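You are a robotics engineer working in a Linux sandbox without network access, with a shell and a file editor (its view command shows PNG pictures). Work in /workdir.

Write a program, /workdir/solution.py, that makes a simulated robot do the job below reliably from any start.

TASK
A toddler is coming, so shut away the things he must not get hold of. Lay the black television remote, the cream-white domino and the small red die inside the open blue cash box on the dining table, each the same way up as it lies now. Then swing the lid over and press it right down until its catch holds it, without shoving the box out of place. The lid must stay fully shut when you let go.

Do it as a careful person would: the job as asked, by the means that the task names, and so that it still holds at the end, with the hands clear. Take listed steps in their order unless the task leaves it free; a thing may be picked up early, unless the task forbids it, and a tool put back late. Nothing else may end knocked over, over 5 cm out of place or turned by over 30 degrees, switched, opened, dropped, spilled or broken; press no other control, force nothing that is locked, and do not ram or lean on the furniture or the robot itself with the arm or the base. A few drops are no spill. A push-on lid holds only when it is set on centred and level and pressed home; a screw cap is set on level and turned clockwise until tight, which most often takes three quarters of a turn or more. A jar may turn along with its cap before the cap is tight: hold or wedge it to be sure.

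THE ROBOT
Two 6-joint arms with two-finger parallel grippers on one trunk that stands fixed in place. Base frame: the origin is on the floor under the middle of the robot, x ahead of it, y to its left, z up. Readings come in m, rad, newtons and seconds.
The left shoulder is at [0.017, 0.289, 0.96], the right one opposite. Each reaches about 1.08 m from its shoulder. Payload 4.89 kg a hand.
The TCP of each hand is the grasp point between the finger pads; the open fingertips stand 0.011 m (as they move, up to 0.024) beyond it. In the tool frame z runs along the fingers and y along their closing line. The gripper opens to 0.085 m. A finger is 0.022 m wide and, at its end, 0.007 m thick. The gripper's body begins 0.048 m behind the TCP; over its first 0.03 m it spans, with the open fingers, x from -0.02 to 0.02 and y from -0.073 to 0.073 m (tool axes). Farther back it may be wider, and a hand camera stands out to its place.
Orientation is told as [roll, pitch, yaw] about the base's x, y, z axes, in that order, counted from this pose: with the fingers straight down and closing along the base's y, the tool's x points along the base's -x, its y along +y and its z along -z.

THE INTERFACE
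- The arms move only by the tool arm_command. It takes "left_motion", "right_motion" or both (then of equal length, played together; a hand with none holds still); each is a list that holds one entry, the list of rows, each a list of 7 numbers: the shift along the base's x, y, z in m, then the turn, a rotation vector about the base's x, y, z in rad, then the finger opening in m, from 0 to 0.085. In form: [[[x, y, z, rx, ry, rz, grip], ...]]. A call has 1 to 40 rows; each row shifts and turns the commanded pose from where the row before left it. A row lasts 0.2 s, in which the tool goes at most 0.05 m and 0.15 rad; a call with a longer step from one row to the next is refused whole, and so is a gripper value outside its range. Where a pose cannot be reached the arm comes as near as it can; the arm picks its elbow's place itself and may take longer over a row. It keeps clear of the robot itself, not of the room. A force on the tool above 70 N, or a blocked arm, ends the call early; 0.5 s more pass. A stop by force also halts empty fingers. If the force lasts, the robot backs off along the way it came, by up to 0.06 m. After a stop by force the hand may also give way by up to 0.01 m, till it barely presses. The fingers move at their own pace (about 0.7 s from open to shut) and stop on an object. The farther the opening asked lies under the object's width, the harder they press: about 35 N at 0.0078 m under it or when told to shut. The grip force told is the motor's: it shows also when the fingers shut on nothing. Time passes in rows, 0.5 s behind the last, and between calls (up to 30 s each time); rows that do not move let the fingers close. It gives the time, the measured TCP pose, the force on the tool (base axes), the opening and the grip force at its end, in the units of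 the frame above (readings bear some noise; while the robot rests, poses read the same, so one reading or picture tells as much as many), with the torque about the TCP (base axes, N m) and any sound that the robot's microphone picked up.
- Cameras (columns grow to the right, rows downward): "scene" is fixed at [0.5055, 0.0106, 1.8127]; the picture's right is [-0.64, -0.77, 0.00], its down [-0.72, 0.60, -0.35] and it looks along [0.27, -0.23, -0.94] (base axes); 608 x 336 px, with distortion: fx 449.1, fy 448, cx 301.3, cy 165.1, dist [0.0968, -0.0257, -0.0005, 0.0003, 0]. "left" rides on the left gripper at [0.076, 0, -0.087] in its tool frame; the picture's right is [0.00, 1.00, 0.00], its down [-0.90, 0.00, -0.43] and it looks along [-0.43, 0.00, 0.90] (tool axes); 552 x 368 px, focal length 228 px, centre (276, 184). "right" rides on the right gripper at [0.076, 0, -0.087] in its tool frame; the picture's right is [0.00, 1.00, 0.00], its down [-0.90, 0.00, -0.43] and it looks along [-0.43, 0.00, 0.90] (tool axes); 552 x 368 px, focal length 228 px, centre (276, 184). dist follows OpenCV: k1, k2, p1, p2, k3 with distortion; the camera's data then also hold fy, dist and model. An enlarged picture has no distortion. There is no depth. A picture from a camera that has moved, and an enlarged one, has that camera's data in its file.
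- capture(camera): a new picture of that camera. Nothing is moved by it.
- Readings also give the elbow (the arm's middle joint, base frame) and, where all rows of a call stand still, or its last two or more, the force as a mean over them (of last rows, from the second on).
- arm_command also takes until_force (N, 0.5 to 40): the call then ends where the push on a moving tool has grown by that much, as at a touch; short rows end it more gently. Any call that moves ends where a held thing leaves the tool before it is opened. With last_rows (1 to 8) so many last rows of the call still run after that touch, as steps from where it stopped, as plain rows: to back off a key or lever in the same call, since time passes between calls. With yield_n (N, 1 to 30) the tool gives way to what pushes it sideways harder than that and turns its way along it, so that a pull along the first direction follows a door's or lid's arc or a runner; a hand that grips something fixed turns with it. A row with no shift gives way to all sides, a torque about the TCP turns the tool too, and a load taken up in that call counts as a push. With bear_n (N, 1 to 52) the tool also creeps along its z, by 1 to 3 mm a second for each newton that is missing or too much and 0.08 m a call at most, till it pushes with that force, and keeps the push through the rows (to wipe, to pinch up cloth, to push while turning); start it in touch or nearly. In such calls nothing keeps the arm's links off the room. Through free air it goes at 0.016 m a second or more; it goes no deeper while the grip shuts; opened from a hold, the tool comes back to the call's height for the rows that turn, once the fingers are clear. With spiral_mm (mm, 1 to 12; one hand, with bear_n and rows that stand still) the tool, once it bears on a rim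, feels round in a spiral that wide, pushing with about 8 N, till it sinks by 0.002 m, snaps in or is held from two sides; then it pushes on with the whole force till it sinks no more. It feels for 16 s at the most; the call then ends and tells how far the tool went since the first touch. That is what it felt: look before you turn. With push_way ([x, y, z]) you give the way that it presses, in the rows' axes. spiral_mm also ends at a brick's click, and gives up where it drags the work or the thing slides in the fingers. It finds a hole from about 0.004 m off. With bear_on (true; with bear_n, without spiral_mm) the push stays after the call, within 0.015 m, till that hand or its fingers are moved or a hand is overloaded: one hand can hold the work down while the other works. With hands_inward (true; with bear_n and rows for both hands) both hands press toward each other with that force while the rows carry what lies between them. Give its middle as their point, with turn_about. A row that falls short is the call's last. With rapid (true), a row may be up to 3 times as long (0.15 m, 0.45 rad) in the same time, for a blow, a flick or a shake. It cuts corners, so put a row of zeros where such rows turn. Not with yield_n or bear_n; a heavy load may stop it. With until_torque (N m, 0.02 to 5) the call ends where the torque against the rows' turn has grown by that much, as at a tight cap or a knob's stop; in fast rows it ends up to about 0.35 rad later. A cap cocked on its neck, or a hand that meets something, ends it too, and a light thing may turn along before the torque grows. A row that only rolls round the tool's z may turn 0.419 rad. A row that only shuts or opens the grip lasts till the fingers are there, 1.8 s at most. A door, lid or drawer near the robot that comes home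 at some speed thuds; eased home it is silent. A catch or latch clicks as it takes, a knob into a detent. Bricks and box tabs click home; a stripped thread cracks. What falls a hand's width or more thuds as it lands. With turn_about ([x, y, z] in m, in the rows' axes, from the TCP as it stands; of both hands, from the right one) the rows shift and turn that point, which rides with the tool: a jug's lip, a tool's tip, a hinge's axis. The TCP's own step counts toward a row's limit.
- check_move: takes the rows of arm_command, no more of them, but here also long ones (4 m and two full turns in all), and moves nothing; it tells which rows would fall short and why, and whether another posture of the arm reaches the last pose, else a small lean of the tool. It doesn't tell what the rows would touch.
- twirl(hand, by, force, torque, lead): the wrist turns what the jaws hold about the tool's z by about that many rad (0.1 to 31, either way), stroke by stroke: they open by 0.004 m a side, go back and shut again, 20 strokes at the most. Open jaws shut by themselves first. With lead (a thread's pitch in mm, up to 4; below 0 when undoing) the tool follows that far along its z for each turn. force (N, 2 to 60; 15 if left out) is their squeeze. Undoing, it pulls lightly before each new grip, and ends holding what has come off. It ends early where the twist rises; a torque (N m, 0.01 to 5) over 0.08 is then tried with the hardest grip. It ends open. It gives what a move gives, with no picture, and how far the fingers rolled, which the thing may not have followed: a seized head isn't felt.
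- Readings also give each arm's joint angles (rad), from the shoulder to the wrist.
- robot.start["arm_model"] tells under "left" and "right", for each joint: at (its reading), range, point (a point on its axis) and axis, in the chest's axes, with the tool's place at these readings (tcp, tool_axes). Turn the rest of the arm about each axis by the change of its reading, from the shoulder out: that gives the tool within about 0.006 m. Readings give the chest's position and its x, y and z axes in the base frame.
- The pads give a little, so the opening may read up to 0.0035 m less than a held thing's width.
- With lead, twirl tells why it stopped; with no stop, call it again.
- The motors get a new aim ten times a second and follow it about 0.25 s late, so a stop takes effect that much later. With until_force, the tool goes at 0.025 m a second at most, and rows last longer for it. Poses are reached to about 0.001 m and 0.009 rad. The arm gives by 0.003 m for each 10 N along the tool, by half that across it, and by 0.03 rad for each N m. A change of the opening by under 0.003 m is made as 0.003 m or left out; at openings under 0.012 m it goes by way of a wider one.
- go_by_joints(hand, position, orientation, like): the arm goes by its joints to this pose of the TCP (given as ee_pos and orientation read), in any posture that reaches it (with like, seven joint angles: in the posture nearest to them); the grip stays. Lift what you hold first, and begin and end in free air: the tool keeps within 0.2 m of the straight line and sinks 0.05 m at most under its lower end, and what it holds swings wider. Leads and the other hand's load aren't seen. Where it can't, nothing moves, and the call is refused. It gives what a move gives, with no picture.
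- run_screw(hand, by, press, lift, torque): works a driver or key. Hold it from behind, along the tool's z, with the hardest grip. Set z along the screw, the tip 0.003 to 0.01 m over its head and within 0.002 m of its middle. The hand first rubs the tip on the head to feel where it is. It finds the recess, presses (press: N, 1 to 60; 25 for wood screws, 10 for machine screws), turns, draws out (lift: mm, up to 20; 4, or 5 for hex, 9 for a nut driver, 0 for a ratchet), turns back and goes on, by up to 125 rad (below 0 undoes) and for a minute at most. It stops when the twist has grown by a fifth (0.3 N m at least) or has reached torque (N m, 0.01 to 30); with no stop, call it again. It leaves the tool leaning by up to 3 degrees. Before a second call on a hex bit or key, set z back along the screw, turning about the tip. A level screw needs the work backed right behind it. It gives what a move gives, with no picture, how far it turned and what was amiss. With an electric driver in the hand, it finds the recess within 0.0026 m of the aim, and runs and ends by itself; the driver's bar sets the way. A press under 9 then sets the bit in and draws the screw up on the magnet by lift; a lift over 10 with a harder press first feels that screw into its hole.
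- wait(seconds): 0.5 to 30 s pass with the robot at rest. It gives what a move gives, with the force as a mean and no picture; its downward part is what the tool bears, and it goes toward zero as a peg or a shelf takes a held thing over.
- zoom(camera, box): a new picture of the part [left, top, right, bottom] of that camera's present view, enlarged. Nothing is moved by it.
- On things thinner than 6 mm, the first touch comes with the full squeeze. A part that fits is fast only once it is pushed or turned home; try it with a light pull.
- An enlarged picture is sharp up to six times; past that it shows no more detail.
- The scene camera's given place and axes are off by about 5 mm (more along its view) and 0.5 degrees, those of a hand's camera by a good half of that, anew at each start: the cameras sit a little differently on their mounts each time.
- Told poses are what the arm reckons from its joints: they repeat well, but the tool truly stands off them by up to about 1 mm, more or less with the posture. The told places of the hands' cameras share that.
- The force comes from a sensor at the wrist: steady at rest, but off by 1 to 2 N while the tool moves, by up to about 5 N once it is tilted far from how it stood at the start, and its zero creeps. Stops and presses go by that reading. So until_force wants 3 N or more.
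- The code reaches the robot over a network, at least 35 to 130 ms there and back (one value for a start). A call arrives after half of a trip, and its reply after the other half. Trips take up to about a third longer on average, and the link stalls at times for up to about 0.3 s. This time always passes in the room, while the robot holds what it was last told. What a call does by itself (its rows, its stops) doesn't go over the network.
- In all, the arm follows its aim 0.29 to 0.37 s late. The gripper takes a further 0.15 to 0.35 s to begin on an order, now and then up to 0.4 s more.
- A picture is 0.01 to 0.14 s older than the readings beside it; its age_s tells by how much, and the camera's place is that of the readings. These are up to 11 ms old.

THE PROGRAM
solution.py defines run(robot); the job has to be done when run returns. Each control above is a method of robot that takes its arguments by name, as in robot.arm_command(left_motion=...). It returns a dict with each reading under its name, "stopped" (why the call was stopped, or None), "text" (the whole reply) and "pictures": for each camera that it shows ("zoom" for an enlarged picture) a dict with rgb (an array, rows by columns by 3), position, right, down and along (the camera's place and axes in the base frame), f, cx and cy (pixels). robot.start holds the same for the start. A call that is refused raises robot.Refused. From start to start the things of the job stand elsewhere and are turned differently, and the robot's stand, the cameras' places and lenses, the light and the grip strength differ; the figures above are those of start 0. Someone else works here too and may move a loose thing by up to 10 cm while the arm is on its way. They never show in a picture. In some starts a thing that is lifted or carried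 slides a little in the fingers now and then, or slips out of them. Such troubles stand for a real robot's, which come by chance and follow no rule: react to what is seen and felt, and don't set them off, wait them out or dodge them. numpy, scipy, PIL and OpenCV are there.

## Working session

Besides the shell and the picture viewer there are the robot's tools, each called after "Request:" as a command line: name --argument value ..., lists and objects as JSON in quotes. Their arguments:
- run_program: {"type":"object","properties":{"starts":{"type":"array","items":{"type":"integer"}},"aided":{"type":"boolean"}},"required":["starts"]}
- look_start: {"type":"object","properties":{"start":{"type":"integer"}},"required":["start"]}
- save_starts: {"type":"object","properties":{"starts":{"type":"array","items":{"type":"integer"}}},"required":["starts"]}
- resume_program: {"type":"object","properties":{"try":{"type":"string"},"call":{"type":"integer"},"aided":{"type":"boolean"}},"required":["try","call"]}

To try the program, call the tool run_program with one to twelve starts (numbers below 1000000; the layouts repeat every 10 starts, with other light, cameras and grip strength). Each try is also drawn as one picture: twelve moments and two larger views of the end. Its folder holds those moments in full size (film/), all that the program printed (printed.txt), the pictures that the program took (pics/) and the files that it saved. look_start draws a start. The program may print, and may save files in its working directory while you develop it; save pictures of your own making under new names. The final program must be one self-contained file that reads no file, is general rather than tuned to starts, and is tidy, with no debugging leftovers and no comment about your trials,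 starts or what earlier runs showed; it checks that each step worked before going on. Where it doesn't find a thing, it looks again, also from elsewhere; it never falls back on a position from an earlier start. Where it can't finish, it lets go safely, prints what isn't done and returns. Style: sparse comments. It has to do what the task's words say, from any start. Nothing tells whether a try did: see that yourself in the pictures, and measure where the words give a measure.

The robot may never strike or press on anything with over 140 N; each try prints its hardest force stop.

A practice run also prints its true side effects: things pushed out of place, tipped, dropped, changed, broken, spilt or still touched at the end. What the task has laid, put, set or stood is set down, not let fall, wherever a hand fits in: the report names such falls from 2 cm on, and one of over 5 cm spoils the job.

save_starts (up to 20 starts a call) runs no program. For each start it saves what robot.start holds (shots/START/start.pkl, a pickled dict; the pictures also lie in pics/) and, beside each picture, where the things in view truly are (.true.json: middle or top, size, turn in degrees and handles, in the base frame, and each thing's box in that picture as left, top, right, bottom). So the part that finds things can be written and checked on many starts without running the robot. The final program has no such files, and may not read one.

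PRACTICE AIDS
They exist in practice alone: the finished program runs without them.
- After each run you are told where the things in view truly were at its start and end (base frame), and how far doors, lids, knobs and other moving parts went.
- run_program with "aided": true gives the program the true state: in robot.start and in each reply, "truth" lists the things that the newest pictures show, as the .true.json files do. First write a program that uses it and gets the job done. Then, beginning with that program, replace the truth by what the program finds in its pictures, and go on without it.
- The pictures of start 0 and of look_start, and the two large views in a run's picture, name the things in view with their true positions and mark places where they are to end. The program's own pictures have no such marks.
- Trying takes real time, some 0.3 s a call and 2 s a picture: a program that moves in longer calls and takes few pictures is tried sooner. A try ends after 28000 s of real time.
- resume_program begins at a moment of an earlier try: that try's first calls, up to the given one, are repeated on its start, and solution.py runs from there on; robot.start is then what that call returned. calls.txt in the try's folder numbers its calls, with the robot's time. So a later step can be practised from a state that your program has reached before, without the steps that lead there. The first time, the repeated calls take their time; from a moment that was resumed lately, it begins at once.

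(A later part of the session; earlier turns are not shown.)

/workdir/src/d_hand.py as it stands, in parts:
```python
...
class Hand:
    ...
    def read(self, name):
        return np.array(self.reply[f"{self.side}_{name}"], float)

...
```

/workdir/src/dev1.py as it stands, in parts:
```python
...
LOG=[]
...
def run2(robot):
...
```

```bash
cd /workdir && ls -la . src && cat src/a_geom.py
```

```text
.:
total 116
drwxr-xr-x  8 agent agent  4096 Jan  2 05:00 .
drwxr-xr-x 22 root  root   4096 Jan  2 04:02 ..
-rw-r--r--  1 agent agent   947 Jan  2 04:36 common.py
-rw-r--r--  1 agent agent  1762 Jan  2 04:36 exp1.py
-rw-r--r--  1 agent agent  1725 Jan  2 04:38 exp2.py
-rw-r--r--  1 agent agent  1398 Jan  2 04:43 exp3.py
-rw-r--r--  1 agent agent  1340 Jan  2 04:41 g1.py
-rw-r--r--  1 agent agent  1295 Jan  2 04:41 g2.py
-rw-r--r--  1 agent agent  1796 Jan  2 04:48 g3.py
-rw-r--r--  1 agent agent  1313 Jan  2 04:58 g4.py
-rw-r--r--  1 agent agent   472 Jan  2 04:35 mont.py
drwxr-xr-x  2 agent agent  4096 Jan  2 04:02 pics
drwxr-xr-x  8 agent agent  4096 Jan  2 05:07 runs
drwxr-xr-x 22 agent agent  4096 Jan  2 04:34 shots
-rw-r--r--  1 agent agent   850 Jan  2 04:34 show.py
-rw-r--r--  1 agent agent 36220 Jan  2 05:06 solution.py
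drwxr-xr-x  2 agent agent  4096 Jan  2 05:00 src
drwxr-xr-x  3 agent agent  4096 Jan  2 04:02 start0
-rw-r--r--  1 agent agent  1333 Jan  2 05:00 t2.py
-rw-r--r--  1 agent agent  2309 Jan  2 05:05 t_plan.py
drwxr-xr-x  2 agent agent  4096 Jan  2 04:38 v

src:
total 52
drwxr-xr-x 2 agent agent  4096 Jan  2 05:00 .
drwxr-xr-x 8 agent agent  4096 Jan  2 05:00 ..
-rw-r--r-- 1 agent agent 11234 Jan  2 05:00 a_geom.py
-rw-r--r-- 1 agent agent 14332 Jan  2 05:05 b_plan.py
-rw-r--r-- 1 agent agent  3232 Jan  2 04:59 d_hand.py
-rw-r--r-- 1 agent agent  2175 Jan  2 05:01 dev0.py
-rw-r--r-- 1 agent agent  7422 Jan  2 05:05 dev1.py
"""Shut the remote, the domino and the die away in the cash box."""
from dataclasses import dataclass, replace
from itertools import product

import cv2
import numpy as np
from scipy.optimize import least_squares, minimize
from scipy.spatial.transform import Rotation

SIZES = {"remote": (0.18, 0.046, 0.018), "domino": (0.048, 0.024, 0.009), "die": (0.016, 0.016, 0.016)}

# The cash box in its own frame: origin under its middle, x along the hinge, y toward the lock.
BOX_HALF = np.array([0.125, 0.084])
INNER_HALF = np.array([0.1215, 0.0805])
RIM, FLOOR = 0.053, 0.004
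HINGE = np.array([0.0, -0.086, 0.054])
LID_LENGTH, LID_THICK = 0.170, 0.028
LID_OPEN = np.radians(105)

BOWL_RADIUS, BOWL_MIDDLE = 0.13, 0.088
CHAIR_GAP, CHAIR_RISE = 0.04, 0.105

DOWN = np.diag([-1.0, 1.0, -1.0])
UP = np.array([0.0, 0.0, 1.0])
PAD_HALF = 0.011
WIDE = 0.085
LINK_RADIUS = 0.046
APPROACH, OVER_RIM, RELEASE = 0.075, 0.072, 0.008


class Trouble(Exception):
    """A step did not go as planned."""


# ---------------------------------------------------------------- geometry

def turn(vector):
    return Rotation.from_rotvec(vector).as_matrix()


def about(axis, angle):
    return turn(np.multiply.outer(angle, np.eye(3)[axis]))


def wrap(angle, period=2 * np.pi):
    return (angle + period / 2) % period - period / 2


def unit(vector):
    return vector / (np.linalg.norm(vector, axis=-1, keepdims=True) + 1e-12)


def axes_of(pose):
    """Tool axes of poses given as x, y, z, lean about x, lean about y, yaw."""
    pose = np.asarray(pose, float)
    return turn(pose[..., 3:] * [1, 1, 0]) @ about(2, pose[..., 5]) @ DOWN


def pose_of(place, axes):
    along = axes[..., 2]
    lean = unit(np.cross(-UP, along)) * np.arccos(np.clip(-along[..., 2:], -1, 1))
    flat = turn(-lean) @ axes @ DOWN
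    yaw = np.arctan2(flat[..., 1:2, 0], flat[..., 0:1, 0])
    return np.concatenate([place, lean[..., :2], yaw], axis=-1)


def shifted(pose, shift):
    shift = np.asarray(shift, float)
    return pose + np.concatenate([shift, np.zeros_like(shift)], axis=-1)


def corners(low, high):
    return np.array([[x, y, z] for z in (low[2], high[2])
                     for x, y in ((low[0], low[1]), (high[0], low[1]), (high[0], high[1]), (low[0], high[1]))])


@dataclass
class Solid:
    middle: np.ndarray
    axes: np.ndarray
    half: np.ndarray
    radius: float = 0.0

    def distance(self, points):
        x, y, z = np.abs(self.axes.T @ (points - self.middle).reshape(-1, 3).T) - self.half[:, None]
        outside = np.sqrt(np.maximum(x, 0) ** 2 + np.maximum(y, 0) ** 2 + np.maximum(z, 0) ** 2)
        inside = np.minimum(np.maximum(np.maximum(x, y), z), 0)
        return (outside + inside - self.radius).reshape(points.shape[:-1])


def block(origin, axes, low, high):
    low, high = np.array(low, float), np.array(high, float)
    return Solid(origin + axes @ (low + high) / 2, axes, (high - low) / 2)


@dataclass
class Thing:
    name: str
    foot: np.ndarray
    yaw: float
    size: tuple

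    def solid(self):
        length, width, height = self.size
        return block(self.foot, about(2, self.yaw), (-length / 2, -width / 2, 0), (length / 2, width / 2, height))

    @property
    def long(self):
        return self.size[0] > WIDE

    def balls(self):
        """Balls (x, y, z, radius) that fill the thing, in its own frame."""
        radius = min(self.size) / 2 * (0.5 if self.name == "die" else 1.0)
        spans = [np.linspace(-s / 2 + radius, s / 2 - radius, int(np.ceil((s - 2 * radius) / 0.016 - 1e-6)) + 1)
                 for s in self.size]
        middles = np.stack(np.meshgrid(*spans), axis=-1).reshape(-1, 3) + UP * self.size[2] / 2
        return np.c_[middles, np.full(len(middles), radius * 1.2)]


@dataclass
class Box:
    foot: np.ndarray
    yaw: float
    lid: float = LID_OPEN

    @property
    def axes(self):
        return about(2, self.yaw)

    def to_room(self, local):
        return self.foot + np.asarray(local, float) @ self.axes.T

    def to_local(self, points):
        return (points - self.foot) @ self.axes

    def covers(self, point):
        return bool(np.all(np.abs(self.to_local(point)[:2]) < BOX_HALF))

    def walls(self):
        (x, y), (inner_x, inner_y) = BOX_HALF, INNER_HALF
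        spans = [((-x, -y), (x, -inner_y)), ((-x, inner_y), (x, y)), ((-x, -y), (-inner_x, y)), ((inner_x, -y), (x, y))]
        return [block(self.foot, self.axes, (*low, 0), (*high, RIM)) for low, high in spans]

    def lid_solids(self):
        hinge, axes = self.to_room(HINGE), self.axes @ about(0, self.lid)
        return [block(hinge, axes, (-BOX_HALF[0], 0, 0), (BOX_HALF[0], LID_LENGTH + 0.005, LID_THICK)),
                block(hinge, axes, (-0.058, 0.078, 0), (0.058, 0.094, LID_THICK + 0.017))]


class World:
    """What is known of the table and of all that stands on and around it."""

    def __init__(self, box):
        self.box = box
        self.things = {}
        self.edge = None
        self.bowl = None

    @property
    def table(self):
        return self.box.foot[2]

    def support(self, point):
        return self.table + FLOOR * self.box.covers(point)

    def inland(self, points):
        """How far points lie inside the table's near edge."""
        direction, offset = self.edge
        return points @ direction - offset

    def surroundings(self):
        solids = []
        if self.bowl is not None:
            solids.append(Solid(self.bowl + UP * BOWL_MIDDLE, np.eye(3), np.zeros(3), BOWL_RADIUS))
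        if self.edge is not None:
            direction, offset = self.edge
            axes = np.c_[direction, np.cross(UP, direction), UP]
            solids.append(block(direction * offset, axes, (-0.12, -2, 0), (-CHAIR_GAP, 2, self.table + CHAIR_RISE)))
        return solids

    def solids(self, without=None):
        things = [thing.solid() for name, thing in self.things.items() if name != without]
        return self.box.walls() + self.box.lid_solids() + self.surroundings() + things


# ---------------------------------------------------------------- the arm's shape and reach

def tip_reach(opening):
    """How far the fingertips stand beyond the TCP."""
    return np.sqrt(0.0575 ** 2 - (opening / 2 - 0.0057) ** 2) - 0.033


def hand_balls(opening, camera):
    """Balls (x, y, z, radius, may touch the floor) that cover the gripper and its camera, in the tool frame."""
    tip, face = tip_reach(opening), opening / 2
    swing = 0.57 - np.arcsin((face - 0.0057) / 0.0575)
    crank = (0.0306 + 0.0318 * np.cos(swing), -0.0835 + 0.0318 * np.sin(swing))
    root, knuckle = (face + 0.007, tip - 0.045), (face + 0.0255, tip - 0.051)
    bars = [((face + 0.0035, tip - 0.003), (face + 0.0035, tip - 0.003), 1, 0.0035, 0.012),
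            ((face + 0.0065, tip - 0.012), (face + 0.0065, tip - 0.034), 3, 0.0065, 0.012),
            (root, knuckle, 2, 0.008, 0.015), (knuckle, crank, 5, 0.007, 0.013),
            (root, (0.0132, -0.0775), 4, 0.007, 0.0195)]
    balls = [(sx * (half - radius), sy * y, z, radius) for start, end, count, radius, half in bars
             for y, z in np.linspace(start, end, count) for sx in (-1, 1) for sy in (-1, 1)]
    balls += [(0, 0, -0.068, 0.021), (0, 0.024, -0.085, 0.021), (0, -0.024, -0.085, 0.021)]
    balls += [(0.026 * np.cos(a), 0.026 * np.sin(a), -0.111, 0.014) for a in np.arange(8) * np.pi / 4]
    balls += [(0, 0, z, 0.041) for z in np.arange(-0.135, -0.22, -0.025)]
    balls += [(camera[0] + 0.006, camera[1] + y, camera[2] - 0.011, 0.02) for y in (-0.012, 0.012)]
    balls = np.array(balls + [(0.05, 0, -0.118, 0.012)])
    return np.c_[balls, balls[:, 2] > tip - 0.036]


class Arm:
    """Link places and joint margins of one arm, for many poses at once."""

    def __init__(self, start, hand):
        model = start["arm_model"][hand]
        points, tcp = np.array(model["point"]), np.array(model["tcp"])
        across, along = np.array(model["axis"][1]), np.array(model["tool_axes"])[:, 2]
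        flat = points - np.outer(points @ across, across)
        self.base = points[0] + start["chest position"]
        self.upper, self.fore = np.linalg.norm(flat[3] - flat[1]), np.linalg.norm(flat[4] - flat[3])
        self.hand_length = abs((tcp - points[5]) @ along)
        wrist = tcp - unit(tcp - points[6]) * self.hand_length
        self.wrist_length = np.linalg.norm(wrist - points[5])
        self.offset = (wrist - points[0]) @ across
        axes = Rotation.from_euler("xyz", start[hand + "_orientation"]).as_matrix() @ DOWN
        view = start["pictures"][hand]
        self.camera = (view["position"] - np.array(start[hand + "_ee_pos"])) @ axes
        self.camera_axes = axes.T @ np.c_[view["right"], view["down"], view["along"]]

    def posture(self, poses):
        """For each pose: middles of balls along wrist and forearm, how far it overstrains the arm, and its yaw
        counted the way that the last joint can turn."""
        axes = axes_of(poses)
        along = axes[:, :, 2]
        wrist = poses[:, :3] - self.hand_length * along
        x, y = (wrist - self.base)[:, :2].T
        bearing = np.arctan2(y, x) - np.arcsin(np.clip(self.offset / np.hypot(x, y), -1, 1))
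        outward = np.c_[np.cos(bearing), np.sin(bearing), 0 * x]
        across = np.cross(UP, outward)
        link = unit(np.cross(along, across))
        knee = wrist - self.wrist_length * link
        reach, rise = ((knee - self.base) * outward).sum(1), knee[:, 2] - self.base[2]
        span = np.hypot(reach, rise)
        cosine = (self.upper ** 2 + span ** 2 - self.fore ** 2) / (2 * self.upper * span)
        slope = (np.arctan2(rise, reach) + np.arccos(np.clip(cosine, -1, 1)))[:, None]
        elbow = self.base + self.upper * (outward * np.cos(slope) + UP * np.sin(slope))
        cuff = knee - self.offset * across
        roll = np.arctan2((axes[:, :, 1] * link).sum(1), (axes[:, :, 1] * np.cross(link, along)).sum(1))
        strain = np.maximum(span - (self.upper + self.fore - 0.01), 0) + np.maximum(0.35 - span, 0)
        strain += 0.1 * (np.maximum(np.abs(roll) - 2.85, 0) + np.maximum(np.abs((along * across).sum(1)) - 0.85, 0))
        links = [wrist, (wrist + knee) / 2, knee - 0.018 * link, *np.linspace(knee, cuff + 0.13 * (cuff - knee), 5),
                 *np.linspace(cuff, elbow, 11)[1:6]]
        return np.stack(links, axis=1), strain, bearing - roll + wrap(poses[:, 5] - bearing + roll)

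    def unwound(self, poses):
        poses = np.array(poses, float)
        poses[..., 5] = self.posture(poses.reshape(-1, 6))[2].reshape(poses.shape[:-1])
        return poses

    def judge(self, poses, balls, solids, floor, touching=False):
        """Clearance and strain of each pose. With touching, the fingertips and their load may meet the floor."""
        links, strain, _ = self.posture(poses)
        points = np.concatenate([poses[:, None, :3] + balls[:, :3] @ axes_of(poses).transpose(0, 2, 1), links], axis=1)
        radii = np.r_[balls[:, 3], np.full(links.shape[1], LINK_RADIUS)]
        gaps = points[..., 2] - floor
        if touching:
            gaps[:, np.flatnonzero(balls[:, 4])] = 1.0
        for solid in solids:
            gaps = np.minimum(gaps, solid.distance(points))
        return (gaps - radii).min(1), strain
```

```bash
cd /workdir && cat src/b_plan.py
```

```text
# ---------------------------------------------------------------- planning

def shortfall(clearance, wanted):
    return np.maximum(1 - clearance / wanted, 0) ** 2


def line(start, end, step=0.015):
    count = int(np.ceil(max(np.linalg.norm((end - start)[:3]), 0.15 * np.linalg.norm((end - start)[3:])) / step))
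    return np.linspace(start, end, max(count, 1) + 1)


def find_path(arm, world, start, goal, balls, without=None):
    """Waypoints from start to goal, clear of everything; a load is kept low and over the table."""
    solids, loaded = world.solids(without), without is not None
    start, goal = arm.unwound([start, goal])
    ends, end_strain = arm.judge(np.array([start, goal]), balls, solids, world.table)
    needed, allowed = min(0.01, ends.min() - 0.002), end_strain.max() + 0.004

    def rate(vias):
        stops = [start, *vias, goal]
        legs = [line(a, b) for a, b in zip(stops, stops[1:])]
        poses = np.concatenate(legs)
        clearance, strain = arm.judge(poses, balls, solids, world.table)
        steps = np.diff(stops, axis=0)
        cost = np.linalg.norm(steps[:, :3], axis=1).sum() + 0.12 * np.linalg.norm(steps[:, 3:], axis=1).sum()
        cost += 0.1 * shortfall(clearance, 0.03).sum() + 8 * np.maximum(0.02 - clearance.min(), 0) + 30 * strain.max()
        if loaded:
            cost += 4 * poses[:, 2].max() + 30 * max(0.03 - world.inland(poses[:, :3]).min(), 0)
        good = clearance.min() >= needed and strain.max() <= allowed
        return cost + 3 * (not good), good, clearance.min()

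    _, good, clearance = rate([])
    if good and clearance >= min(0.025, ends.min() - 0.002):
        return [goal]

    thirds = np.linspace(start, goal, 4)[1:3]
    outward = unit((thirds[:, :3] - arm.base) * [1, 1, 0])
    seeds = []
    for share in (0.1, 0.3):
        for rise in (0.0, 0.1, 0.15, 0.3):
            for back in (0.0, 0.08, 0.16, 0.22):
                for lean in (0.0, 0.4):
                    vias = np.array([start + share * (goal - start), goal + share * (start - goal)])
                    vias[:, 2] = np.maximum(vias[:, 2], world.table + rise)
                    vias[:, :3] -= back * outward
                    vias[:, 3:5] += lean * np.cross(outward, UP)[:, :2]
                    seeds.append(vias)
    random = np.random.default_rng(0)
    spread = np.array([0.03, 0.03, 0.03, 0.15, 0.15, 0.4])
    pool = sorted(((rate(vias), vias) for vias in seeds), key=lambda entry: entry[0])
    for lineages, tries in ((pool[:4], 80), (None, 300)):
        results = []
        for rating, vias in lineages or pool[:1]:
            for _ in range(tries):
                other = vias + spread * random.normal(size=(2, 6)) * (random.random((2, 6)) < 0.4) * random.uniform(0.1, 1.3)
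                other_rating = rate(other)
                if other_rating < rating:
                    rating, vias = other_rating, other
            results.append((rating, vias))
        pool = sorted(results, key=lambda entry: entry[0])
    (_, good, _), vias = pool[0]
    if not good:
        raise Trouble("no free path")
    return [*vias, goal]


@dataclass
class Grasp:
    """The tool's place and axes in the held thing's frame; way is the direction out, in the room."""
    place: np.ndarray
    axes: np.ndarray
    width: float
    opening: float
    gap: float
    kind: tuple
    way: np.ndarray = None
    cost: float = 0.0

    def holding(self, foot, yaw):
        axes = about(2, yaw)
        return pose_of(foot + axes @ self.place, axes @ self.axes)

    def load(self, thing):
        balls = thing.balls()
        return np.c_[(balls[:, :3] - self.place) @ self.axes, balls[:, 3], np.ones(len(balls))]


def side_grasp(thing, quarter, tilt, slide, slack):
    """Pads flat on two opposite sides, the tool tilted about the closing line."""
    width, height = thing.size[1 - quarter % 2], thing.size[2]
    gap = min(height / 5, 0.004)
    leaning = about(1, tilt) @ DOWN
    across, back = np.meshgrid(np.linspace(-PAD_HALF, PAD_HALF, 23), np.linspace(0, 0.03, 31))
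    pad = np.c_[across.ravel(), 0 * back.ravel(), tip_reach(width) - back.ravel()] @ leaning.T
    rise = gap - pad[:, 2].min()
    touch = pad[pad[:, 2] + rise < height, 0].mean()
    heading = about(2, quarter * np.pi / 2)
    return Grasp(heading @ [slide - touch, 0, rise], heading @ leaning, width, width + slack, gap, (width, tilt, slide))


def find_grasps(arm, world, thing):
    solids = world.solids(thing.name)
    away = world.box.axes @ [0, -1.0, 0]
    grasps = []
    for quarter, tilt, slide, slack in product(
            (0, 2) if thing.long else range(4), np.radians(np.arange(-45, 46, 5)),
            (0, -0.015, 0.015, -0.03, 0.03) if thing.long else (0,), (0.018, 0.01)):
        grasp = side_grasp(thing, quarter, tilt, slide, slack)
        pose = grasp.holding(thing.foot, thing.yaw)
        backward = -axes_of(pose)[:, 2]
        ways = unit(np.array([backward + UP, UP, backward, backward + 0.5 * away]))
        poses = shifted(pose, ways[:, None] * np.linspace(0, APPROACH, 4)[:, None]).reshape(-1, 6)
        balls = np.r_[hand_balls(grasp.opening, arm.camera), grasp.load(thing)]
        clearance, strain = (values.reshape(4, 4) for values in
                             arm.judge(poses, balls, solids, world.support(thing.foot), touching=True))
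        costs = 2 * shortfall(clearance, 0.025).mean(1) + 8 * shortfall(clearance.min(1), 0.02) + 0.02 * np.arange(4)
        costs[(strain.max(1) > 0) | (clearance.min(1) < 0.002)] = np.inf
        cost = costs.min() + 1.2 * tilt ** 2 + 0.04 * pose[5] ** 2 + 40 * abs(slide) + 0.7 * (slack < 0.012)
        if cost < np.inf:
            grasps.append(replace(grasp, way=ways[costs.argmin()], cost=cost))
    return sorted(grasps, key=lambda grasp: grasp.cost)


def room_round(thing, feet, yaws, solids):
    """How far the thing would be from the nearest solid in each of these places."""
    balls = thing.balls()
    points = feet[:, None] + balls[:, :3] @ about(2, yaws).transpose(0, 2, 1)
    return np.min([(solid.distance(points) - balls[:, 3]).min(1) for solid in solids], axis=0)


def box_slots(world, thing):
    """Free places on the box's floor, as feet, yaws and costs."""
    box = world.box
    xs = np.arange(-0.02, 0.021, 0.005) if thing.long else np.arange(-0.09, 0.091, 0.015)
    ys = np.arange(-0.03, 0.031, 0.003) if thing.long else np.arange(-0.06, 0.061, 0.004)
    yaws = np.radians([0, 180] if thing.long else np.arange(0, 360, 15))
    x, y, yaw = (values.ravel() for values in np.meshgrid(xs, ys, yaws))
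    feet, yaw = box.to_room(np.c_[x, y, np.full(len(x), FLOOR)]), yaw + box.yaw
    room = room_round(thing, feet, yaw, world.solids(thing.name))
    costs = 3 * shortfall(room, 0.022) + (40 * (y + 0.03) if thing.long else 0)
    keep = np.argsort(costs, kind="stable")[:1500]
    keep = keep[room[keep] > 0.003]
    return feet[keep], yaw[keep], costs[keep]


def find_slot(arm, world, thing, grasp, slots):
    """The best of the slots for this grasp, as cost and the thing as it would lie there."""
    feet, yaws, costs = slots
    if not len(feet):
        return np.inf, None
    poses = grasp.holding(feet, yaws)
    balls = hand_balls(grasp.width + RELEASE, arm.camera)
    clearance, strain = arm.judge(poses, balls, world.solids(thing.name), feet[0, 2], touching=True)
    strain += arm.posture(shifted(poses, UP * OVER_RIM))[1]
    costs = costs + 5 * shortfall(clearance, 0.016) + 0.04 * poses[:, 5] ** 2
    costs[(strain > 0) | (clearance < 0.002)] = np.inf
    best = costs.argmin()
    return costs[best], replace(thing, foot=feet[best], yaw=yaws[best])


def choose_grasp(arm, world, thing):
    """Cost and grasp that are best for both taking the thing and laying it in the box."""
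    slots = box_slots(world, thing)
    slot_costs, best_cost, best = {}, np.inf, None
    for grasp in find_grasps(arm, world, thing):
        if grasp.cost + slots[2].min(initial=np.inf) >= best_cost:
            break
        if grasp.kind not in slot_costs:
            slot_costs[grasp.kind] = find_slot(arm, world, thing, grasp, slots)[0]
        if grasp.cost + slot_costs[grasp.kind] < best_cost:
            best_cost, best = grasp.cost + slot_costs[grasp.kind], grasp
    return best_cost, best


def fingertip_pose(point, heading, lean, flip):
    """The pose that puts the lowest edge of the shut fingertips on the point, pointing down and along the heading."""
    axes = about(2, heading) @ about(1, -lean) @ about(2, flip) @ DOWN
    tips = np.array([[x, 0, tip_reach(0)] for x in (-PAD_HALF, PAD_HALF)]) @ axes.T
    return pose_of(point - tips[tips[:, 2].argmin()], axes)


def choose_fingertip(arm, world, points, shift, solids):
    """A free pose, or None, for bearing on one of the points from above and moving on by the shift."""
    poses = np.array([fingertip_pose(*choice) for choice in product(
        points, np.radians(np.arange(0, 360, 15)), np.radians([10, 20, 30, 40, 50]), (0, np.pi))])
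    backward = unit(0.3 * UP - axes_of(poses)[:, :, 2]) * 0.05
    moves = [0 * backward + shift * k / 3 for k in range(4)] + [backward, backward + shift]
    judged = [arm.judge(shifted(poses, move), hand_balls(0, arm.camera), solids, world.table, touching=True)
              for move in moves]
    clearance, strain = np.min([j[0] for j in judged], axis=0), np.max([j[1] for j in judged], axis=0)
    costs = 5 * shortfall(clearance, 0.03) + (poses[:, 3:5] ** 2).sum(1) + 0.05 * poses[:, 5] ** 2
    costs[(strain > 0) | (clearance < 0.003)] = np.inf
    best = costs.argmin()
    return (poses[best], backward[best]) if costs[best] < np.inf else None


def choose_slide(arm, world, thing, cost_now):
    """Fingertip pose, way back and shift that draw a cramped thing into the open, or None if that gains little."""
    solids = world.solids(thing.name)
    options = []
    for heading, distance in product(np.radians(np.arange(0, 360, 22.5)), (0.04, 0.07, 0.1)):
        shift = about(2, heading) @ [distance, 0, 0]
        feet = thing.foot + np.outer(np.linspace(0, 1, 12), shift)
        room = room_round(thing, feet, np.full(len(feet), thing.yaw), solids)
        if room.min() >= min(0.01, room[0] - 0.001) and world.inland(feet[-1]) > 0.02 + thing.size[0] / 2:
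            column = feet[-1] + np.outer([0.03, 0.08, 0.14, 0.2], UP)
            space = min(0.11, *(solid.distance(column).min() for solid in solids))
            beyond = max(np.linalg.norm((feet[-1] - arm.base)[:2]) - 0.88, 0)
            options.append((0.15 * distance + beyond - space, shift))
    # On the remote the fingertip must stay off the row of keys.
    spots = [(x, y) for x in (-0.0165, 0.0165) for y in (-0.015, 0.015)] if thing.long else [(0, 0)]
    points = [thing.foot + about(2, thing.yaw) @ [x, y, thing.size[2]] for x, y in spots]
    for _, shift in sorted(options, key=lambda option: option[0])[:5]:
        if choose_grasp(arm, world, replace(thing, foot=thing.foot + shift))[0] < cost_now - 1.5:
            fingertip = choose_fingertip(arm, world, points, shift, solids)
            if fingertip:
                return (*fingertip, shift)
    return None


def lid_swing(box, along, pitch, last_roll, flip):
    """Poses and openings that keep the lid's edge between the fingers until it is nearly down."""
    poses, openings = [], []

    def add(angle, depth, shift=(0, 0, 0)):
        roll = np.interp(angle, np.radians([15, 85]), [last_roll, 0])
        skew = roll + angle - np.pi / 2
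        opening = np.clip((LID_THICK + 0.022 * abs(np.sin(skew))) / np.cos(skew) + 0.018, 0.048, WIDE)
        frame = about(0, -roll)
        edge = HINGE + about(0, angle) @ [along, LID_LENGTH, 0]
        tip = tip_reach(opening)
        deepest = tip * np.cos(pitch) + PAD_HALF * abs(np.sin(pitch))
        slack = np.interp(angle, np.radians([50, 90]), [0, 0.007])
        place = edge + frame @ [tip * np.sin(pitch), slack - opening / 2, deepest - depth] + shift
        poses.append(pose_of(box.to_room(place), box.axes @ frame @ about(1, pitch) @ about(2, flip) @ DOWN))
        openings.append(opening)

    last_depth = 0.016
    last_angle = np.arcsin((last_depth * np.cos(last_roll) + 0.007 * np.sin(last_roll) + 0.005) / LID_LENGTH)
    add(box.lid, -0.04)
    for angle in np.linspace(box.lid, last_angle, 36):
        add(angle, np.interp(angle, [last_angle, 0.4], [last_depth, 0.022]))
    for shift in np.linspace(0.003, 0.024, 8):
        add(last_angle, last_depth, (0, shift, 0))
    add(last_angle, last_depth, (0, 0.035, 0.07))
    return np.array(poses), np.array(openings)


def choose_lid_swing(arm, world):
    box = world.box
    side = np.sign(box.to_local(arm.base)[0])
    solids = world.surroundings() + [thing.solid() for thing in world.things.values()]
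    best_cost, best = np.inf, None
    for along in (0.08, 0.095):
        for pitch in np.radians([10, 20, 30, 40]):
            for last_roll in np.radians([32, 40]):
                for flip in (0, np.pi):
                    poses, openings = lid_swing(box, side * along, side * pitch, last_roll, flip)
                    clearance, strain = arm.judge(poses, hand_balls(WIDE, arm.camera), solids, world.table)
                    cost = 5 * shortfall(clearance.min(), 0.025) + pitch ** 2 - 2 * last_roll + 5 * along
                    if strain.max() == 0 and clearance.min() > 0.005 and cost < best_cost:
                        best_cost, best = cost, (poses, openings)
    if best is None:
        raise Trouble("the lid is out of reach")
    return best


def choose_view(arm, world, target, eye, opening):
    """A free pose whose camera looks at the target from as near to the eye as can be."""
    grid = np.stack(np.meshgrid(*[np.linspace(-0.12, 0.12, 7)] * 2, [-0.04, 0, 0.04]), axis=-1).reshape(-1, 3)
    eyes = eye + grid
    along = unit(target - eyes)
    right = unit(np.cross([1.0, 0, 0], along))
    axes = np.stack([right, np.cross(along, right), along], axis=-1) @ about(0, 0.1) @ arm.camera_axes.T
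    poses = pose_of(eyes - axes @ arm.camera, axes)
    clearance, strain = arm.judge(poses, hand_balls(opening, arm.camera), world.solids(), world.table)
    costs = np.linalg.norm(grid, axis=1) + ((strain > 0) | (clearance < 0.03))
    if costs.min() >= 1:
        raise Trouble("no place to look from")
    return poses[costs.argmin()]
```

```bash
cd /workdir && cat src/d_hand.py src/dev1.py
```

```text
# ---------------------------------------------------------------- moving

class Hand:
    """Sends poses to one arm as rows and keeps its last readings."""

    def __init__(self, robot, side):
        self.robot, self.side = robot, side
        self.arm = Arm(robot.start, side)
        self.reply = robot.start
        self.opening = WIDE
        self.heard = ""

    def read(self, name):
        return np.array(self.reply[f"{self.side}_{name}"], float)

    @property
    def pose(self):
        return pose_of(self.read("ee_pos"), Rotation.from_euler("xyz", self.read("orientation")).as_matrix() @ DOWN)

    @property
    def width(self):
        return float(self.read("grip_width"))

    def send(self, rows, **options):
        """Plays the rows and tells why they were stopped, if they were."""
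        for first in range(0, len(rows), 40):
            motion = {f"{self.side}_motion": [np.asarray(rows[first:first + 40], float).tolist()]}
            self.reply = self.robot.arm_command(**motion, **options)
            self.heard += self.reply["text"].lower()
            if self.reply["stopped"]:
                return self.reply["stopped"]
        return None

    def rows(self, poses, openings=None):
        poses = np.array([self.pose, *poses])
        axes = axes_of(poses)
        turns = Rotation.from_matrix(axes[1:] @ axes[:-1].transpose(0, 2, 1)).as_rotvec()
        openings = np.full(len(turns), self.opening) if openings is None else openings
        return np.c_[np.diff(poses[:, :3], axis=0), turns, openings]

    def go(self, stops, pace=0.035):
        """Goes through the stops, easing in and out of each, and checks that it has arrived."""
        poses, (start, *stops) = [], self.arm.unwound([self.pose, *stops])
        for stop in stops:
            change = stop - start
            count = int(np.ceil(1.5 * max(np.linalg.norm(change[:3]) / pace, np.abs(change[3:]).sum() / 0.14))) + 1
            share = np.linspace(0, 1, count + 1)[1:, None]
            poses.extend(start + change * share ** 2 * (3 - 2 * share))
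            start = stop
        stopped = self.send(self.rows(poses))
        if stopped:
            raise Trouble(stopped)
        miss = self.pose - stops[-1]
        if np.linalg.norm(miss[:3]) > 0.008 or np.linalg.norm(wrap(miss[3:])) > 0.06:
            raise Trouble("the arm fell short of its aim")

    def feel(self, goal, force, step=0.002):
        """Creeps toward the goal and tells whether something was touched."""
        stopped = self.send(self.rows(line(*self.arm.unwound([self.pose, goal]), step)[1:]), until_force=force)
        if stopped and "as much as was asked" not in stopped:
            raise Trouble(stopped)
        return bool(stopped)

    def nudge(self, shift):
        self.send([[*shift, 0, 0, 0, self.opening]])

    def grip(self, opening):
        self.opening = float(np.clip(opening, 0, WIDE))
        self.send([[0, 0, 0, 0, 0, 0, self.opening]] * 3)

    def picture(self, box=None, camera=None):
        camera = camera or self.side
        if box is None:
            return self.robot.capture(camera=camera)["pictures"][camera]
        return self.robot.zoom(camera=camera, box=[int(v) for v in box])["pictures"]["zoom"]

import pickle, time
NAMES={'television remote':'remote','domino':'domino','dice':'die'}
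LOG=[]
def run(robot):
    try: run2(robot)
    finally: pickle.dump(LOG,open('log.pkl','wb'))
def run2(robot):
    hand=Hand(robot,'right'); other=Hand(robot,'left'); arm=Arm(robot.start,'right')
    T={}
    def learn(tr):
        for t in tr: T[t['name']+('_top' if 'top' in t else '')]=t
    learn(robot.start['truth'])
    b=T.get('cash box_top') or T['cash box']; c=b.get('top') or b['centre']
    box=Box(np.array([c[0],c[1],0.79]),wrap(np.radians(b['yaw']-180)))
    world=World(box); world.edge=(np.array([1.,0,0]),c[0]-0.22); world.bowl=box.foot+[.23,-.23,0]
    def upd():
        for n,m in NAMES.items():
            if n in T: t=T[n]; world.things[m]=Thing(m,np.array([*t['centre'][:2],t['foot_top_z'][0]]),np.radians(t['yaw']),SIZES[m])
    def snap(tag,boxpx=None,cam='right'):
        r=robot.zoom(camera=cam,box=boxpx) if boxpx else robot.capture(camera=cam)
        p=r['pictures']['zoom' if boxpx else cam]; learn(r['truth'])
        LOG.append(dict(tag=tag,pic=p,truth=dict(T),seen=[t['name'] for t in r['truth']],pose=hand.pose,width=hand.width)); return p
    def zoomat(tag,p,pt,half):
        d=pt-p['position']; z=d@p['along']; u=p['cx']+p['f']*(d@p['right'])/z; v=p['cy']+p['f']*(d@p['down'])/z
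        h=int(np.clip(half*p['f']/z,31,184)); w=int(h*1.5); u=int(np.clip(u,w,552-w)); v=int(np.clip(v,h,368-h))
        return snap(tag,[u-w,v-h,u+w,v+h])
    upd()
    for c_,p in robot.start['pictures'].items(): LOG.append(dict(tag='start_'+c_,pic=p,truth=dict(T),seen=[],pose=hand.pose,width=hand.width))
    def travel(goal,load=None,name=None):
        balls=hand_balls(hand.opening,arm.camera)
        if load is not None: balls=np.r_[balls,load]
        t=time.process_time(); path=find_path(arm,world,hand.pose,goal,balls,name); start=arm.unwound(hand.pose)
        ps=np.concatenate([line(a,b) for a,b in zip([start]+path,path)]); cl,st=arm.judge(ps,balls,world.solids(name),world.table)
        print('  path',len(path),'t %.1f'%(time.process_time()-t),'clear %.3f strain %.3f maxz %.3f minx %.3f'%(cl.min(),st.max(),ps[:,2].max(),ps[:,0].min()))
        hand.go(path)
    other.go([np.array([0.42,0.5,1.22,0,0,0])]); 
    def look_box(tag):
        travel(choose_view(arm,world,box.to_room([0,0,0.02]),box.to_room([-0.13,0.02,0.33]),hand.opening)); p=snap(tag); zoomat(tag+'_z',p,box.to_room([0,0,0.02]),0.14)
    def look_back(tag):
        travel(choose_view(arm,world,box.to_room([-0.03,-0.27,0]),box.to_room([-0.17,-0.3,0.34]),hand.opening)); p=snap(tag); zoomat(tag+'_z',p,box.to_room([-0.05,-0.28,0.0]),0.19); upd(); return p
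    look_box('box'); p=look_back('back')
    for n in SIZES: zoomat('far_'+n,p,world.things[n].foot,0.04+SIZES[n][0]/2)
    for name in SIZES:
      for attempt in range(4):
       try:
        thing=world.things[name]; t=time.process_time()
        c0,g=choose_grasp(arm,world,thing)
        if g is None or g.cost>1.5:
            sl=choose_slide(arm,world,thing,c0)
            if sl:
                pose,back,shift=sl; hand.opening=0; travel(shifted(pose,back)); p=snap('slide_'+name); zoomat('slide_'+name+'_z',p,thing.foot,0.03+SIZES[name][0]/2); upd()
                if np.linalg.norm(world.things[name].foot-thing.foot)>0.004: print('  MOVED',world.things[name].foot,hand.reply['clock']); continue
                hand.go([shifted(pose,UP*0.008)],0.02); hand.feel(shifted(pose,-UP*.004),3,0.001); n=int(np.linalg.norm(shift)/0.005)
                hand.send([[*(shift/n),0,0,0,0]]*n,bear_n=4,push_way=[0,0,-1]); hand.go([shifted(hand.pose,back)]); snap('slid_'+name); upd(); print('  slid',shift,world.things[name].foot-thing.foot); continue
        pose=g.holding(thing.foot,thing.yaw)
        print(name,'at',thing.foot,'grasp',pose.round(2),'w',g.width,g.opening,'cost %.2f'%g.cost,'t %.1f'%(time.process_time()-t))
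        hand.opening=g.opening
        travel(shifted(pose,g.way*0.08))
        p=snap('pre_'+name); zoomat('pre_'+name+'_z',p,thing.foot,0.03+SIZES[name][0]/2); upd(); new=world.things[name]
        if np.linalg.norm(new.foot-thing.foot)>0.004: print('  MOVED',new.foot,hand.reply['clock']); continue
        hand.go([shifted(pose,g.way*0.02)],0.02)
        hit=hand.feel(shifted(pose,UP*0.002),5,0.004) or hand.feel(shifted(pose,-UP*(g.gap+0.005)),4,0.001)
        print('  touch',hit,(hand.pose-pose).round(4),hand.read('ft_force'),'expected',-g.gap-(tip_reach(g.width)-tip_reach(g.opening)))
        up=g.gap+tip_reach(g.width)-tip_reach(g.opening)
        hand.go([shifted(hand.pose,UP*up)]); print('  up',(hand.pose-pose).round(4),hand.read('ft_force'))
        hand.grip(g.width-0.012); print('  width',hand.width,hand.read('grasp_force'),hand.read('ft_force'))
        hand.go([shifted(pose,g.way*0.06)],0.02); print('  lifted',hand.width,hand.read('ft_force'),hand.reply['clock'])
        snap('held_'+name)
        cost,slot=find_slot(arm,world,thing,g,box_slots(world,thing)); goal=g.holding(slot.foot,slot.yaw)
        print('  slot',box.to_local(slot.foot).round(3),goal.round(2),'cost %.2f'%cost)
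        travel(shifted(goal,UP*(RIM+0.02)),g.load(thing),name)
        snap('over_'+name); print('  over',hand.width,hand.reply['clock'],T[[k for k,v in NAMES.items() if v==name][0]])
        hand.go([shifted(goal,UP*0.02)],0.015)
        hit=hand.feel(shifted(goal,UP*0.004),4,0.003) or hand.feel(shifted(goal,-UP*0.008),3,0.001)
        print('  set',hit,(hand.pose-goal).round(4),hand.read('ft_force'))
        hand.nudge(UP*0.001); hand.grip(g.width+0.008); print('  open',hand.width,hand.read('ft_force'))
        hand.go([shifted(goal,UP*0.08)],0.02); p=snap('laid_'+name); upd(); 
        print('  laid off by',(world.things[name].foot-slot.foot).round(4),np.degrees(wrap(world.things[name].yaw-slot.yaw)).round())
        break
       except Trouble as e:
        print('  TROUBLE',e,hand.width,hand.reply['clock'],hand.pose.round(3),hand.reply['text'][-200:]); snap('trouble'); snap('trouble_s',cam='scene'); hand.go([shifted(hand.pose,UP*0.03)]); hand.grip(WIDE); look_box('box_t'); look_back('back_t'); print('  now',T[[k for k,v in NAMES.items() if v==name][0]])
    hand.opening=WIDE; look_box('full')
    poses,ops=choose_lid_swing(arm,world); print('lid',poses[0].round(2),poses[-2].round(2),ops.round(3)[::5])
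    hand.opening=ops[0]; travel(poses[0]); print(hand.feel(poses[1],5,0.005))
    for a,b in ((2,12),(12,24),(24,37),(37,45)):
        print(hand.send(hand.rows(poses[a:b],ops[a:b])),hand.read('ft_force'),hand.reply['text'].split('chest axes')[1][70:]); snap('lid',cam='scene'); print('  lid',T['cash box lid']['now'])
    hand.opening=ops[-1]; hand.go([poses[-1]]); box.lid=0.05
    hand.grip(0); pose,_=choose_fingertip(arm,world,[box.to_room([-0.01,0.062,HINGE[2]+LID_THICK])],0*UP,world.surroundings()); print('press',pose.round(3))
    travel(shifted(pose,UP*0.04)); snap('ajar'); print('  lid',T['cash box lid']['now'])
    print(hand.feel(shifted(pose,-UP*0.01),3,0.002),hand.pose[2]-pose[2])
    for i in range(8):
        s=hand.send([[0,0,-0.001,0,0,0,0]]*3); print(s,round(hand.pose[2]-pose[2],4),hand.read('ft_force'),hand.reply['text'].split('chest axes')[1][70:], [k for k in hand.reply if k not in robot.start])
        if hand.read('ft_force')[2]>40: break
    hand.send([[0,0,0.01,0,0,0,0]]*7); hand.opening=WIDE; look_box('shut'); print(T['cash box lid']['now'],hand.reply['clock'])
```

```bash
cd /workdir && cat runs/007_start2/printed.txt | cut -c1-400; ls runs/007_start2; tail -30 runs/007_start2/calls.txt | cut -c1-300
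```

```text
  path 1 t 0.0 clear 0.033 strain 0.000 maxz 1.149 minx 0.608
  path 3 t 0.6 clear 0.029 strain 0.000 maxz 1.061 minx 0.771
remote at [ 0.741 -0.37   0.79 ] grasp [ 0.75 -0.37  0.82  0.43  0.43 -0.79] w 0.046 0.064 cost 0.47 t 1.1
  path 1 t 0.0 clear 0.066 strain 0.000 maxz 1.034 minx 0.763
  touch True [-0.0002  0.0004 -0.0065  0.0002 -0.0029 -0.0036] [0.4 1.2 0.7] expected -0.0073029864006378615
  up [-0.0004  0.0002  0.0009  0.0002 -0.0029 -0.0036] [ 0.8  1.1 -1. ]
  width 0.0461 29.0 [ 0.7  1.2 -0.8]
  lifted 0.0461 [ 0.9  1.3 -2.1] 31.5
  slot [-0.01  -0.003  0.004] [ 0.86 -0.03  0.82 -0.   -0.61  3.14] cost 1.52
  path 3 t 1.0 clear 0.021 strain 0.000 maxz 1.065 minx 0.701
  over 0.0461 49.3 {'name': 'television remote', 'centre': [0.868, -0.033, 0.872], 'size': [0.18, 0.046, 0.018], 'yaw': -180.0, 'tilt': 1, 'foot_top_z': [0.862, 0.882]}
  set True [-0.0002 -0.0005  0.0043 -0.0043  0.0029 -0.0042] [-1.3  0.2  2.5]
  open 0.0544 [-2.2  0.   1.6]
  laid off by [-0.001 -0.001  0.   ] 0.0
  path 3 t 0.7 clear 0.021 strain 0.000 maxz 1.074 minx 0.863
  slid [-0.07071068 -0.07071068  0.        ] [-0.07 -0.07  0.  ]
domino at [ 0.873 -0.272  0.79 ] grasp [ 0.87 -0.27  0.81  0.01 -0.17  0.05] w 0.048 0.066 cost 0.08 t 0.7
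  path 1 t 0.0 clear 0.022 strain 0.000 maxz 0.895 minx 0.849
  touch True [ 0.0004  0.0002 -0.0052 -0.0022 -0.0006  0.0044] [-1.2  0.2  1.8] expected -0.005704254028558297
  up [ 0.0006  0.0001  0.0008 -0.0042 -0.0007  0.0042] [-1.2  0.8  0.1]
  width 0.048 29.0 [-0.8  0.9  0.1]
  lifted 0.048 [-1.   0.   0.2] 99.2
  slot [-0.045 -0.056  0.004] [ 0.84 -0.08  0.82 -0.17  0.   -1.57] cost 2.59
  path 3 t 0.6 clear 0.023 strain 0.000 maxz 0.893 minx 0.704
  over 0.048 107.6 {'name': 'domino', 'centre': [0.835, -0.087, 0.871], 'size': [0.048, 0.024, 0.009], 'yaw': 0.0, 'tilt': 0, 'foot_top_z': [0.866, 0.875]}
  set True [-0.0002 -0.0002  0.0012  0.0035 -0.0046 -0.0018] [-0.8  0.6  1.5]
  open 0.056 [-0.5  0.3  0.5]
  laid off by [0. 0. 0.] 0.0
die at [ 0.978 -0.452  0.79 ] grasp [ 0.98 -0.45  0.82 -0.06 -0.07 -0.7 ] w 0.016 0.034 cost 0.03 t 0.6
  path 3 t 0.7 clear 0.025 strain 0.000 maxz 1.074 minx 0.836
  touch True [ 0.0001  0.     -0.0038 -0.0001  0.003   0.    ] [-0.5  0.3  1.4] expected -0.0042752621957651196
  up [-0.0001  0.      0.0002 -0.0006 -0.007   0.0003] [-0.4  0.5  0.7]
  width 0.016 29.4 [-0.5  0.7  0.3]
  lifted 0.016 [-1.2  0.6  0. ] 137.0
  slot [-0.06   0.044  0.004] [ 0.82  0.02  0.82 -0.09  0.   -1.57] cost 0.73
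  path 3 t 0.6 clear 0.022 strain 0.000 maxz 1.065 minx 0.820
  over 0.016 144.9 {'name': 'dice', 'centre': [0.82, 0.015, 0.875], 'size': [0.016, 0.016, 0.016], 'yaw': -180.0, 'tilt': 1, 'foot_top_z': [0.867, 0.883]}
  set True [ 0.0004 -0.0002  0.0004 -0.0017  0.0038  0.0016] [-0.8  0.2  1.4]
  open 0.024 [-0.5  0.6  0.6]
  laid off by [-0. -0.  0.] 0.0
  path 1 t 0.0 clear 0.049 strain 0.000 maxz 1.030 minx 0.782
lid [ 0.78 -0.18  1.07  0.   -0.35  0.  ] [ 0.78  0.05  0.89 -0.67 -0.38  0.13] [0.053 0.048 0.049 0.052 0.055 0.059 0.064 0.073 0.076 0.076]
  path 3 t 0.4 clear 0.029 strain 0.000 maxz 1.071 minx 0.778
False
None [-1.1 -1.   1. ] 
  lid 82.5
None [-2.3  0.9  0.1] 
  lid 43.1
None [-2.4  2.  -0.6] 
  lid 6.7
None [-2.2 -0.9  0.6] 
  lid -0.0
press [ 0.876  0.034  0.898  0.045 -0.169  0.262]
  path 1 t 0.0 clear 0.032 strain 0.002 maxz 0.962 minx 0.779
  lid -0.0
True 0.0008409966048480433
None 0.0007 [-0.9  0.3  6.2]  ["right joints allow a turn about the tool's z of"]
None 0.0007 [-0.6  0.6 11.1]  ["right joints allow a turn about the tool's z of"]
None 0.0007 [-1.1  0.2 15.2]  ["right joints allow a turn about the tool's z of"]
None 0.0007 [-1.6  0.1 19.7]  ["right joints allow a turn about the tool's z of"]
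None 0.0006 [-2.4 -0.6 24.3]  ["right joints allow a turn about the tool's z of"]
None 0.0006 [-3.2 -0.4 28.8]  ["right joints allow a turn about the tool's z of"]
None 0.0006 [-3.4 -0.7 33.7]  ["right joints allow a turn about the tool's z of"]
None 0.0006 [-3.8 -0.8 38.3]  ["right joints allow a turn about the tool's z of"]
  path 1 t 0.0 clear 0.039 strain 0.004 maxz 1.030 minx 0.782
-0.0 207.1
calls.txt
film
film.png
log.pkl
pics
printed.txt
solution.py
78 160.2 s arm_command
79 160.2 s capture
80 160.3 s zoom
81 164.2 s arm_command
82 167.5 s arm_command
83 170.2 s arm_command
84 170.2 s capture
85 174.0 s arm_command
86 174.1 s capture
87 177.4 s arm_command
88 177.4 s capture
89 179.7 s arm_command
90 179.8 s capture
91 181.5 s arm_command
92 183.8 s arm_command
93 187.1 s arm_command
94 187.2 s capture
95 192.2 s arm_command
96 193.5 s arm_command
97 194.8 s arm_command
98 196.1 s arm_command
99 197.4 s arm_command
100 198.8 s arm_command
101 200.1 s arm_command
102 201.4 s arm_command
103 202.7 s arm_command
104 204.8 s arm_command
105 207.1 s arm_command
106 207.2 s capture
107 207.2 s zoom
```

```bash
cd /workdir && python - <<'E'
s=open('src/dev1.py').read()
s=s.replace('''def run(robot):
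    try: run2(robot)
    finally: pickle.dump(LOG,open('log.pkl','wb'))''','''TEXTS=[]
class Spy:
    def __init__(s,r): s.r=r; s.start=r.start; s.Refused=r.Refused
    def __getattr__(s,n):
        f=getattr(s.r,n)
        def g(**k):
            x=f(**k); TEXTS.append('### %d %s\\n%s'%(len(TEXTS)+1,n,x['text'])); return x
        return g
def run(robot):
    try: run2(Spy(robot))
    finally: pickle.dump(LOG,open('log.pkl','wb')); open('texts.txt','w').write('\\n'.join(TEXTS))''')
open('src/dev1.py','w').write(s)
E
cat src/a_geom.py src/b_plan.py src/d_hand.py src/dev1.py > solution.py
```

```text
(no output)
```

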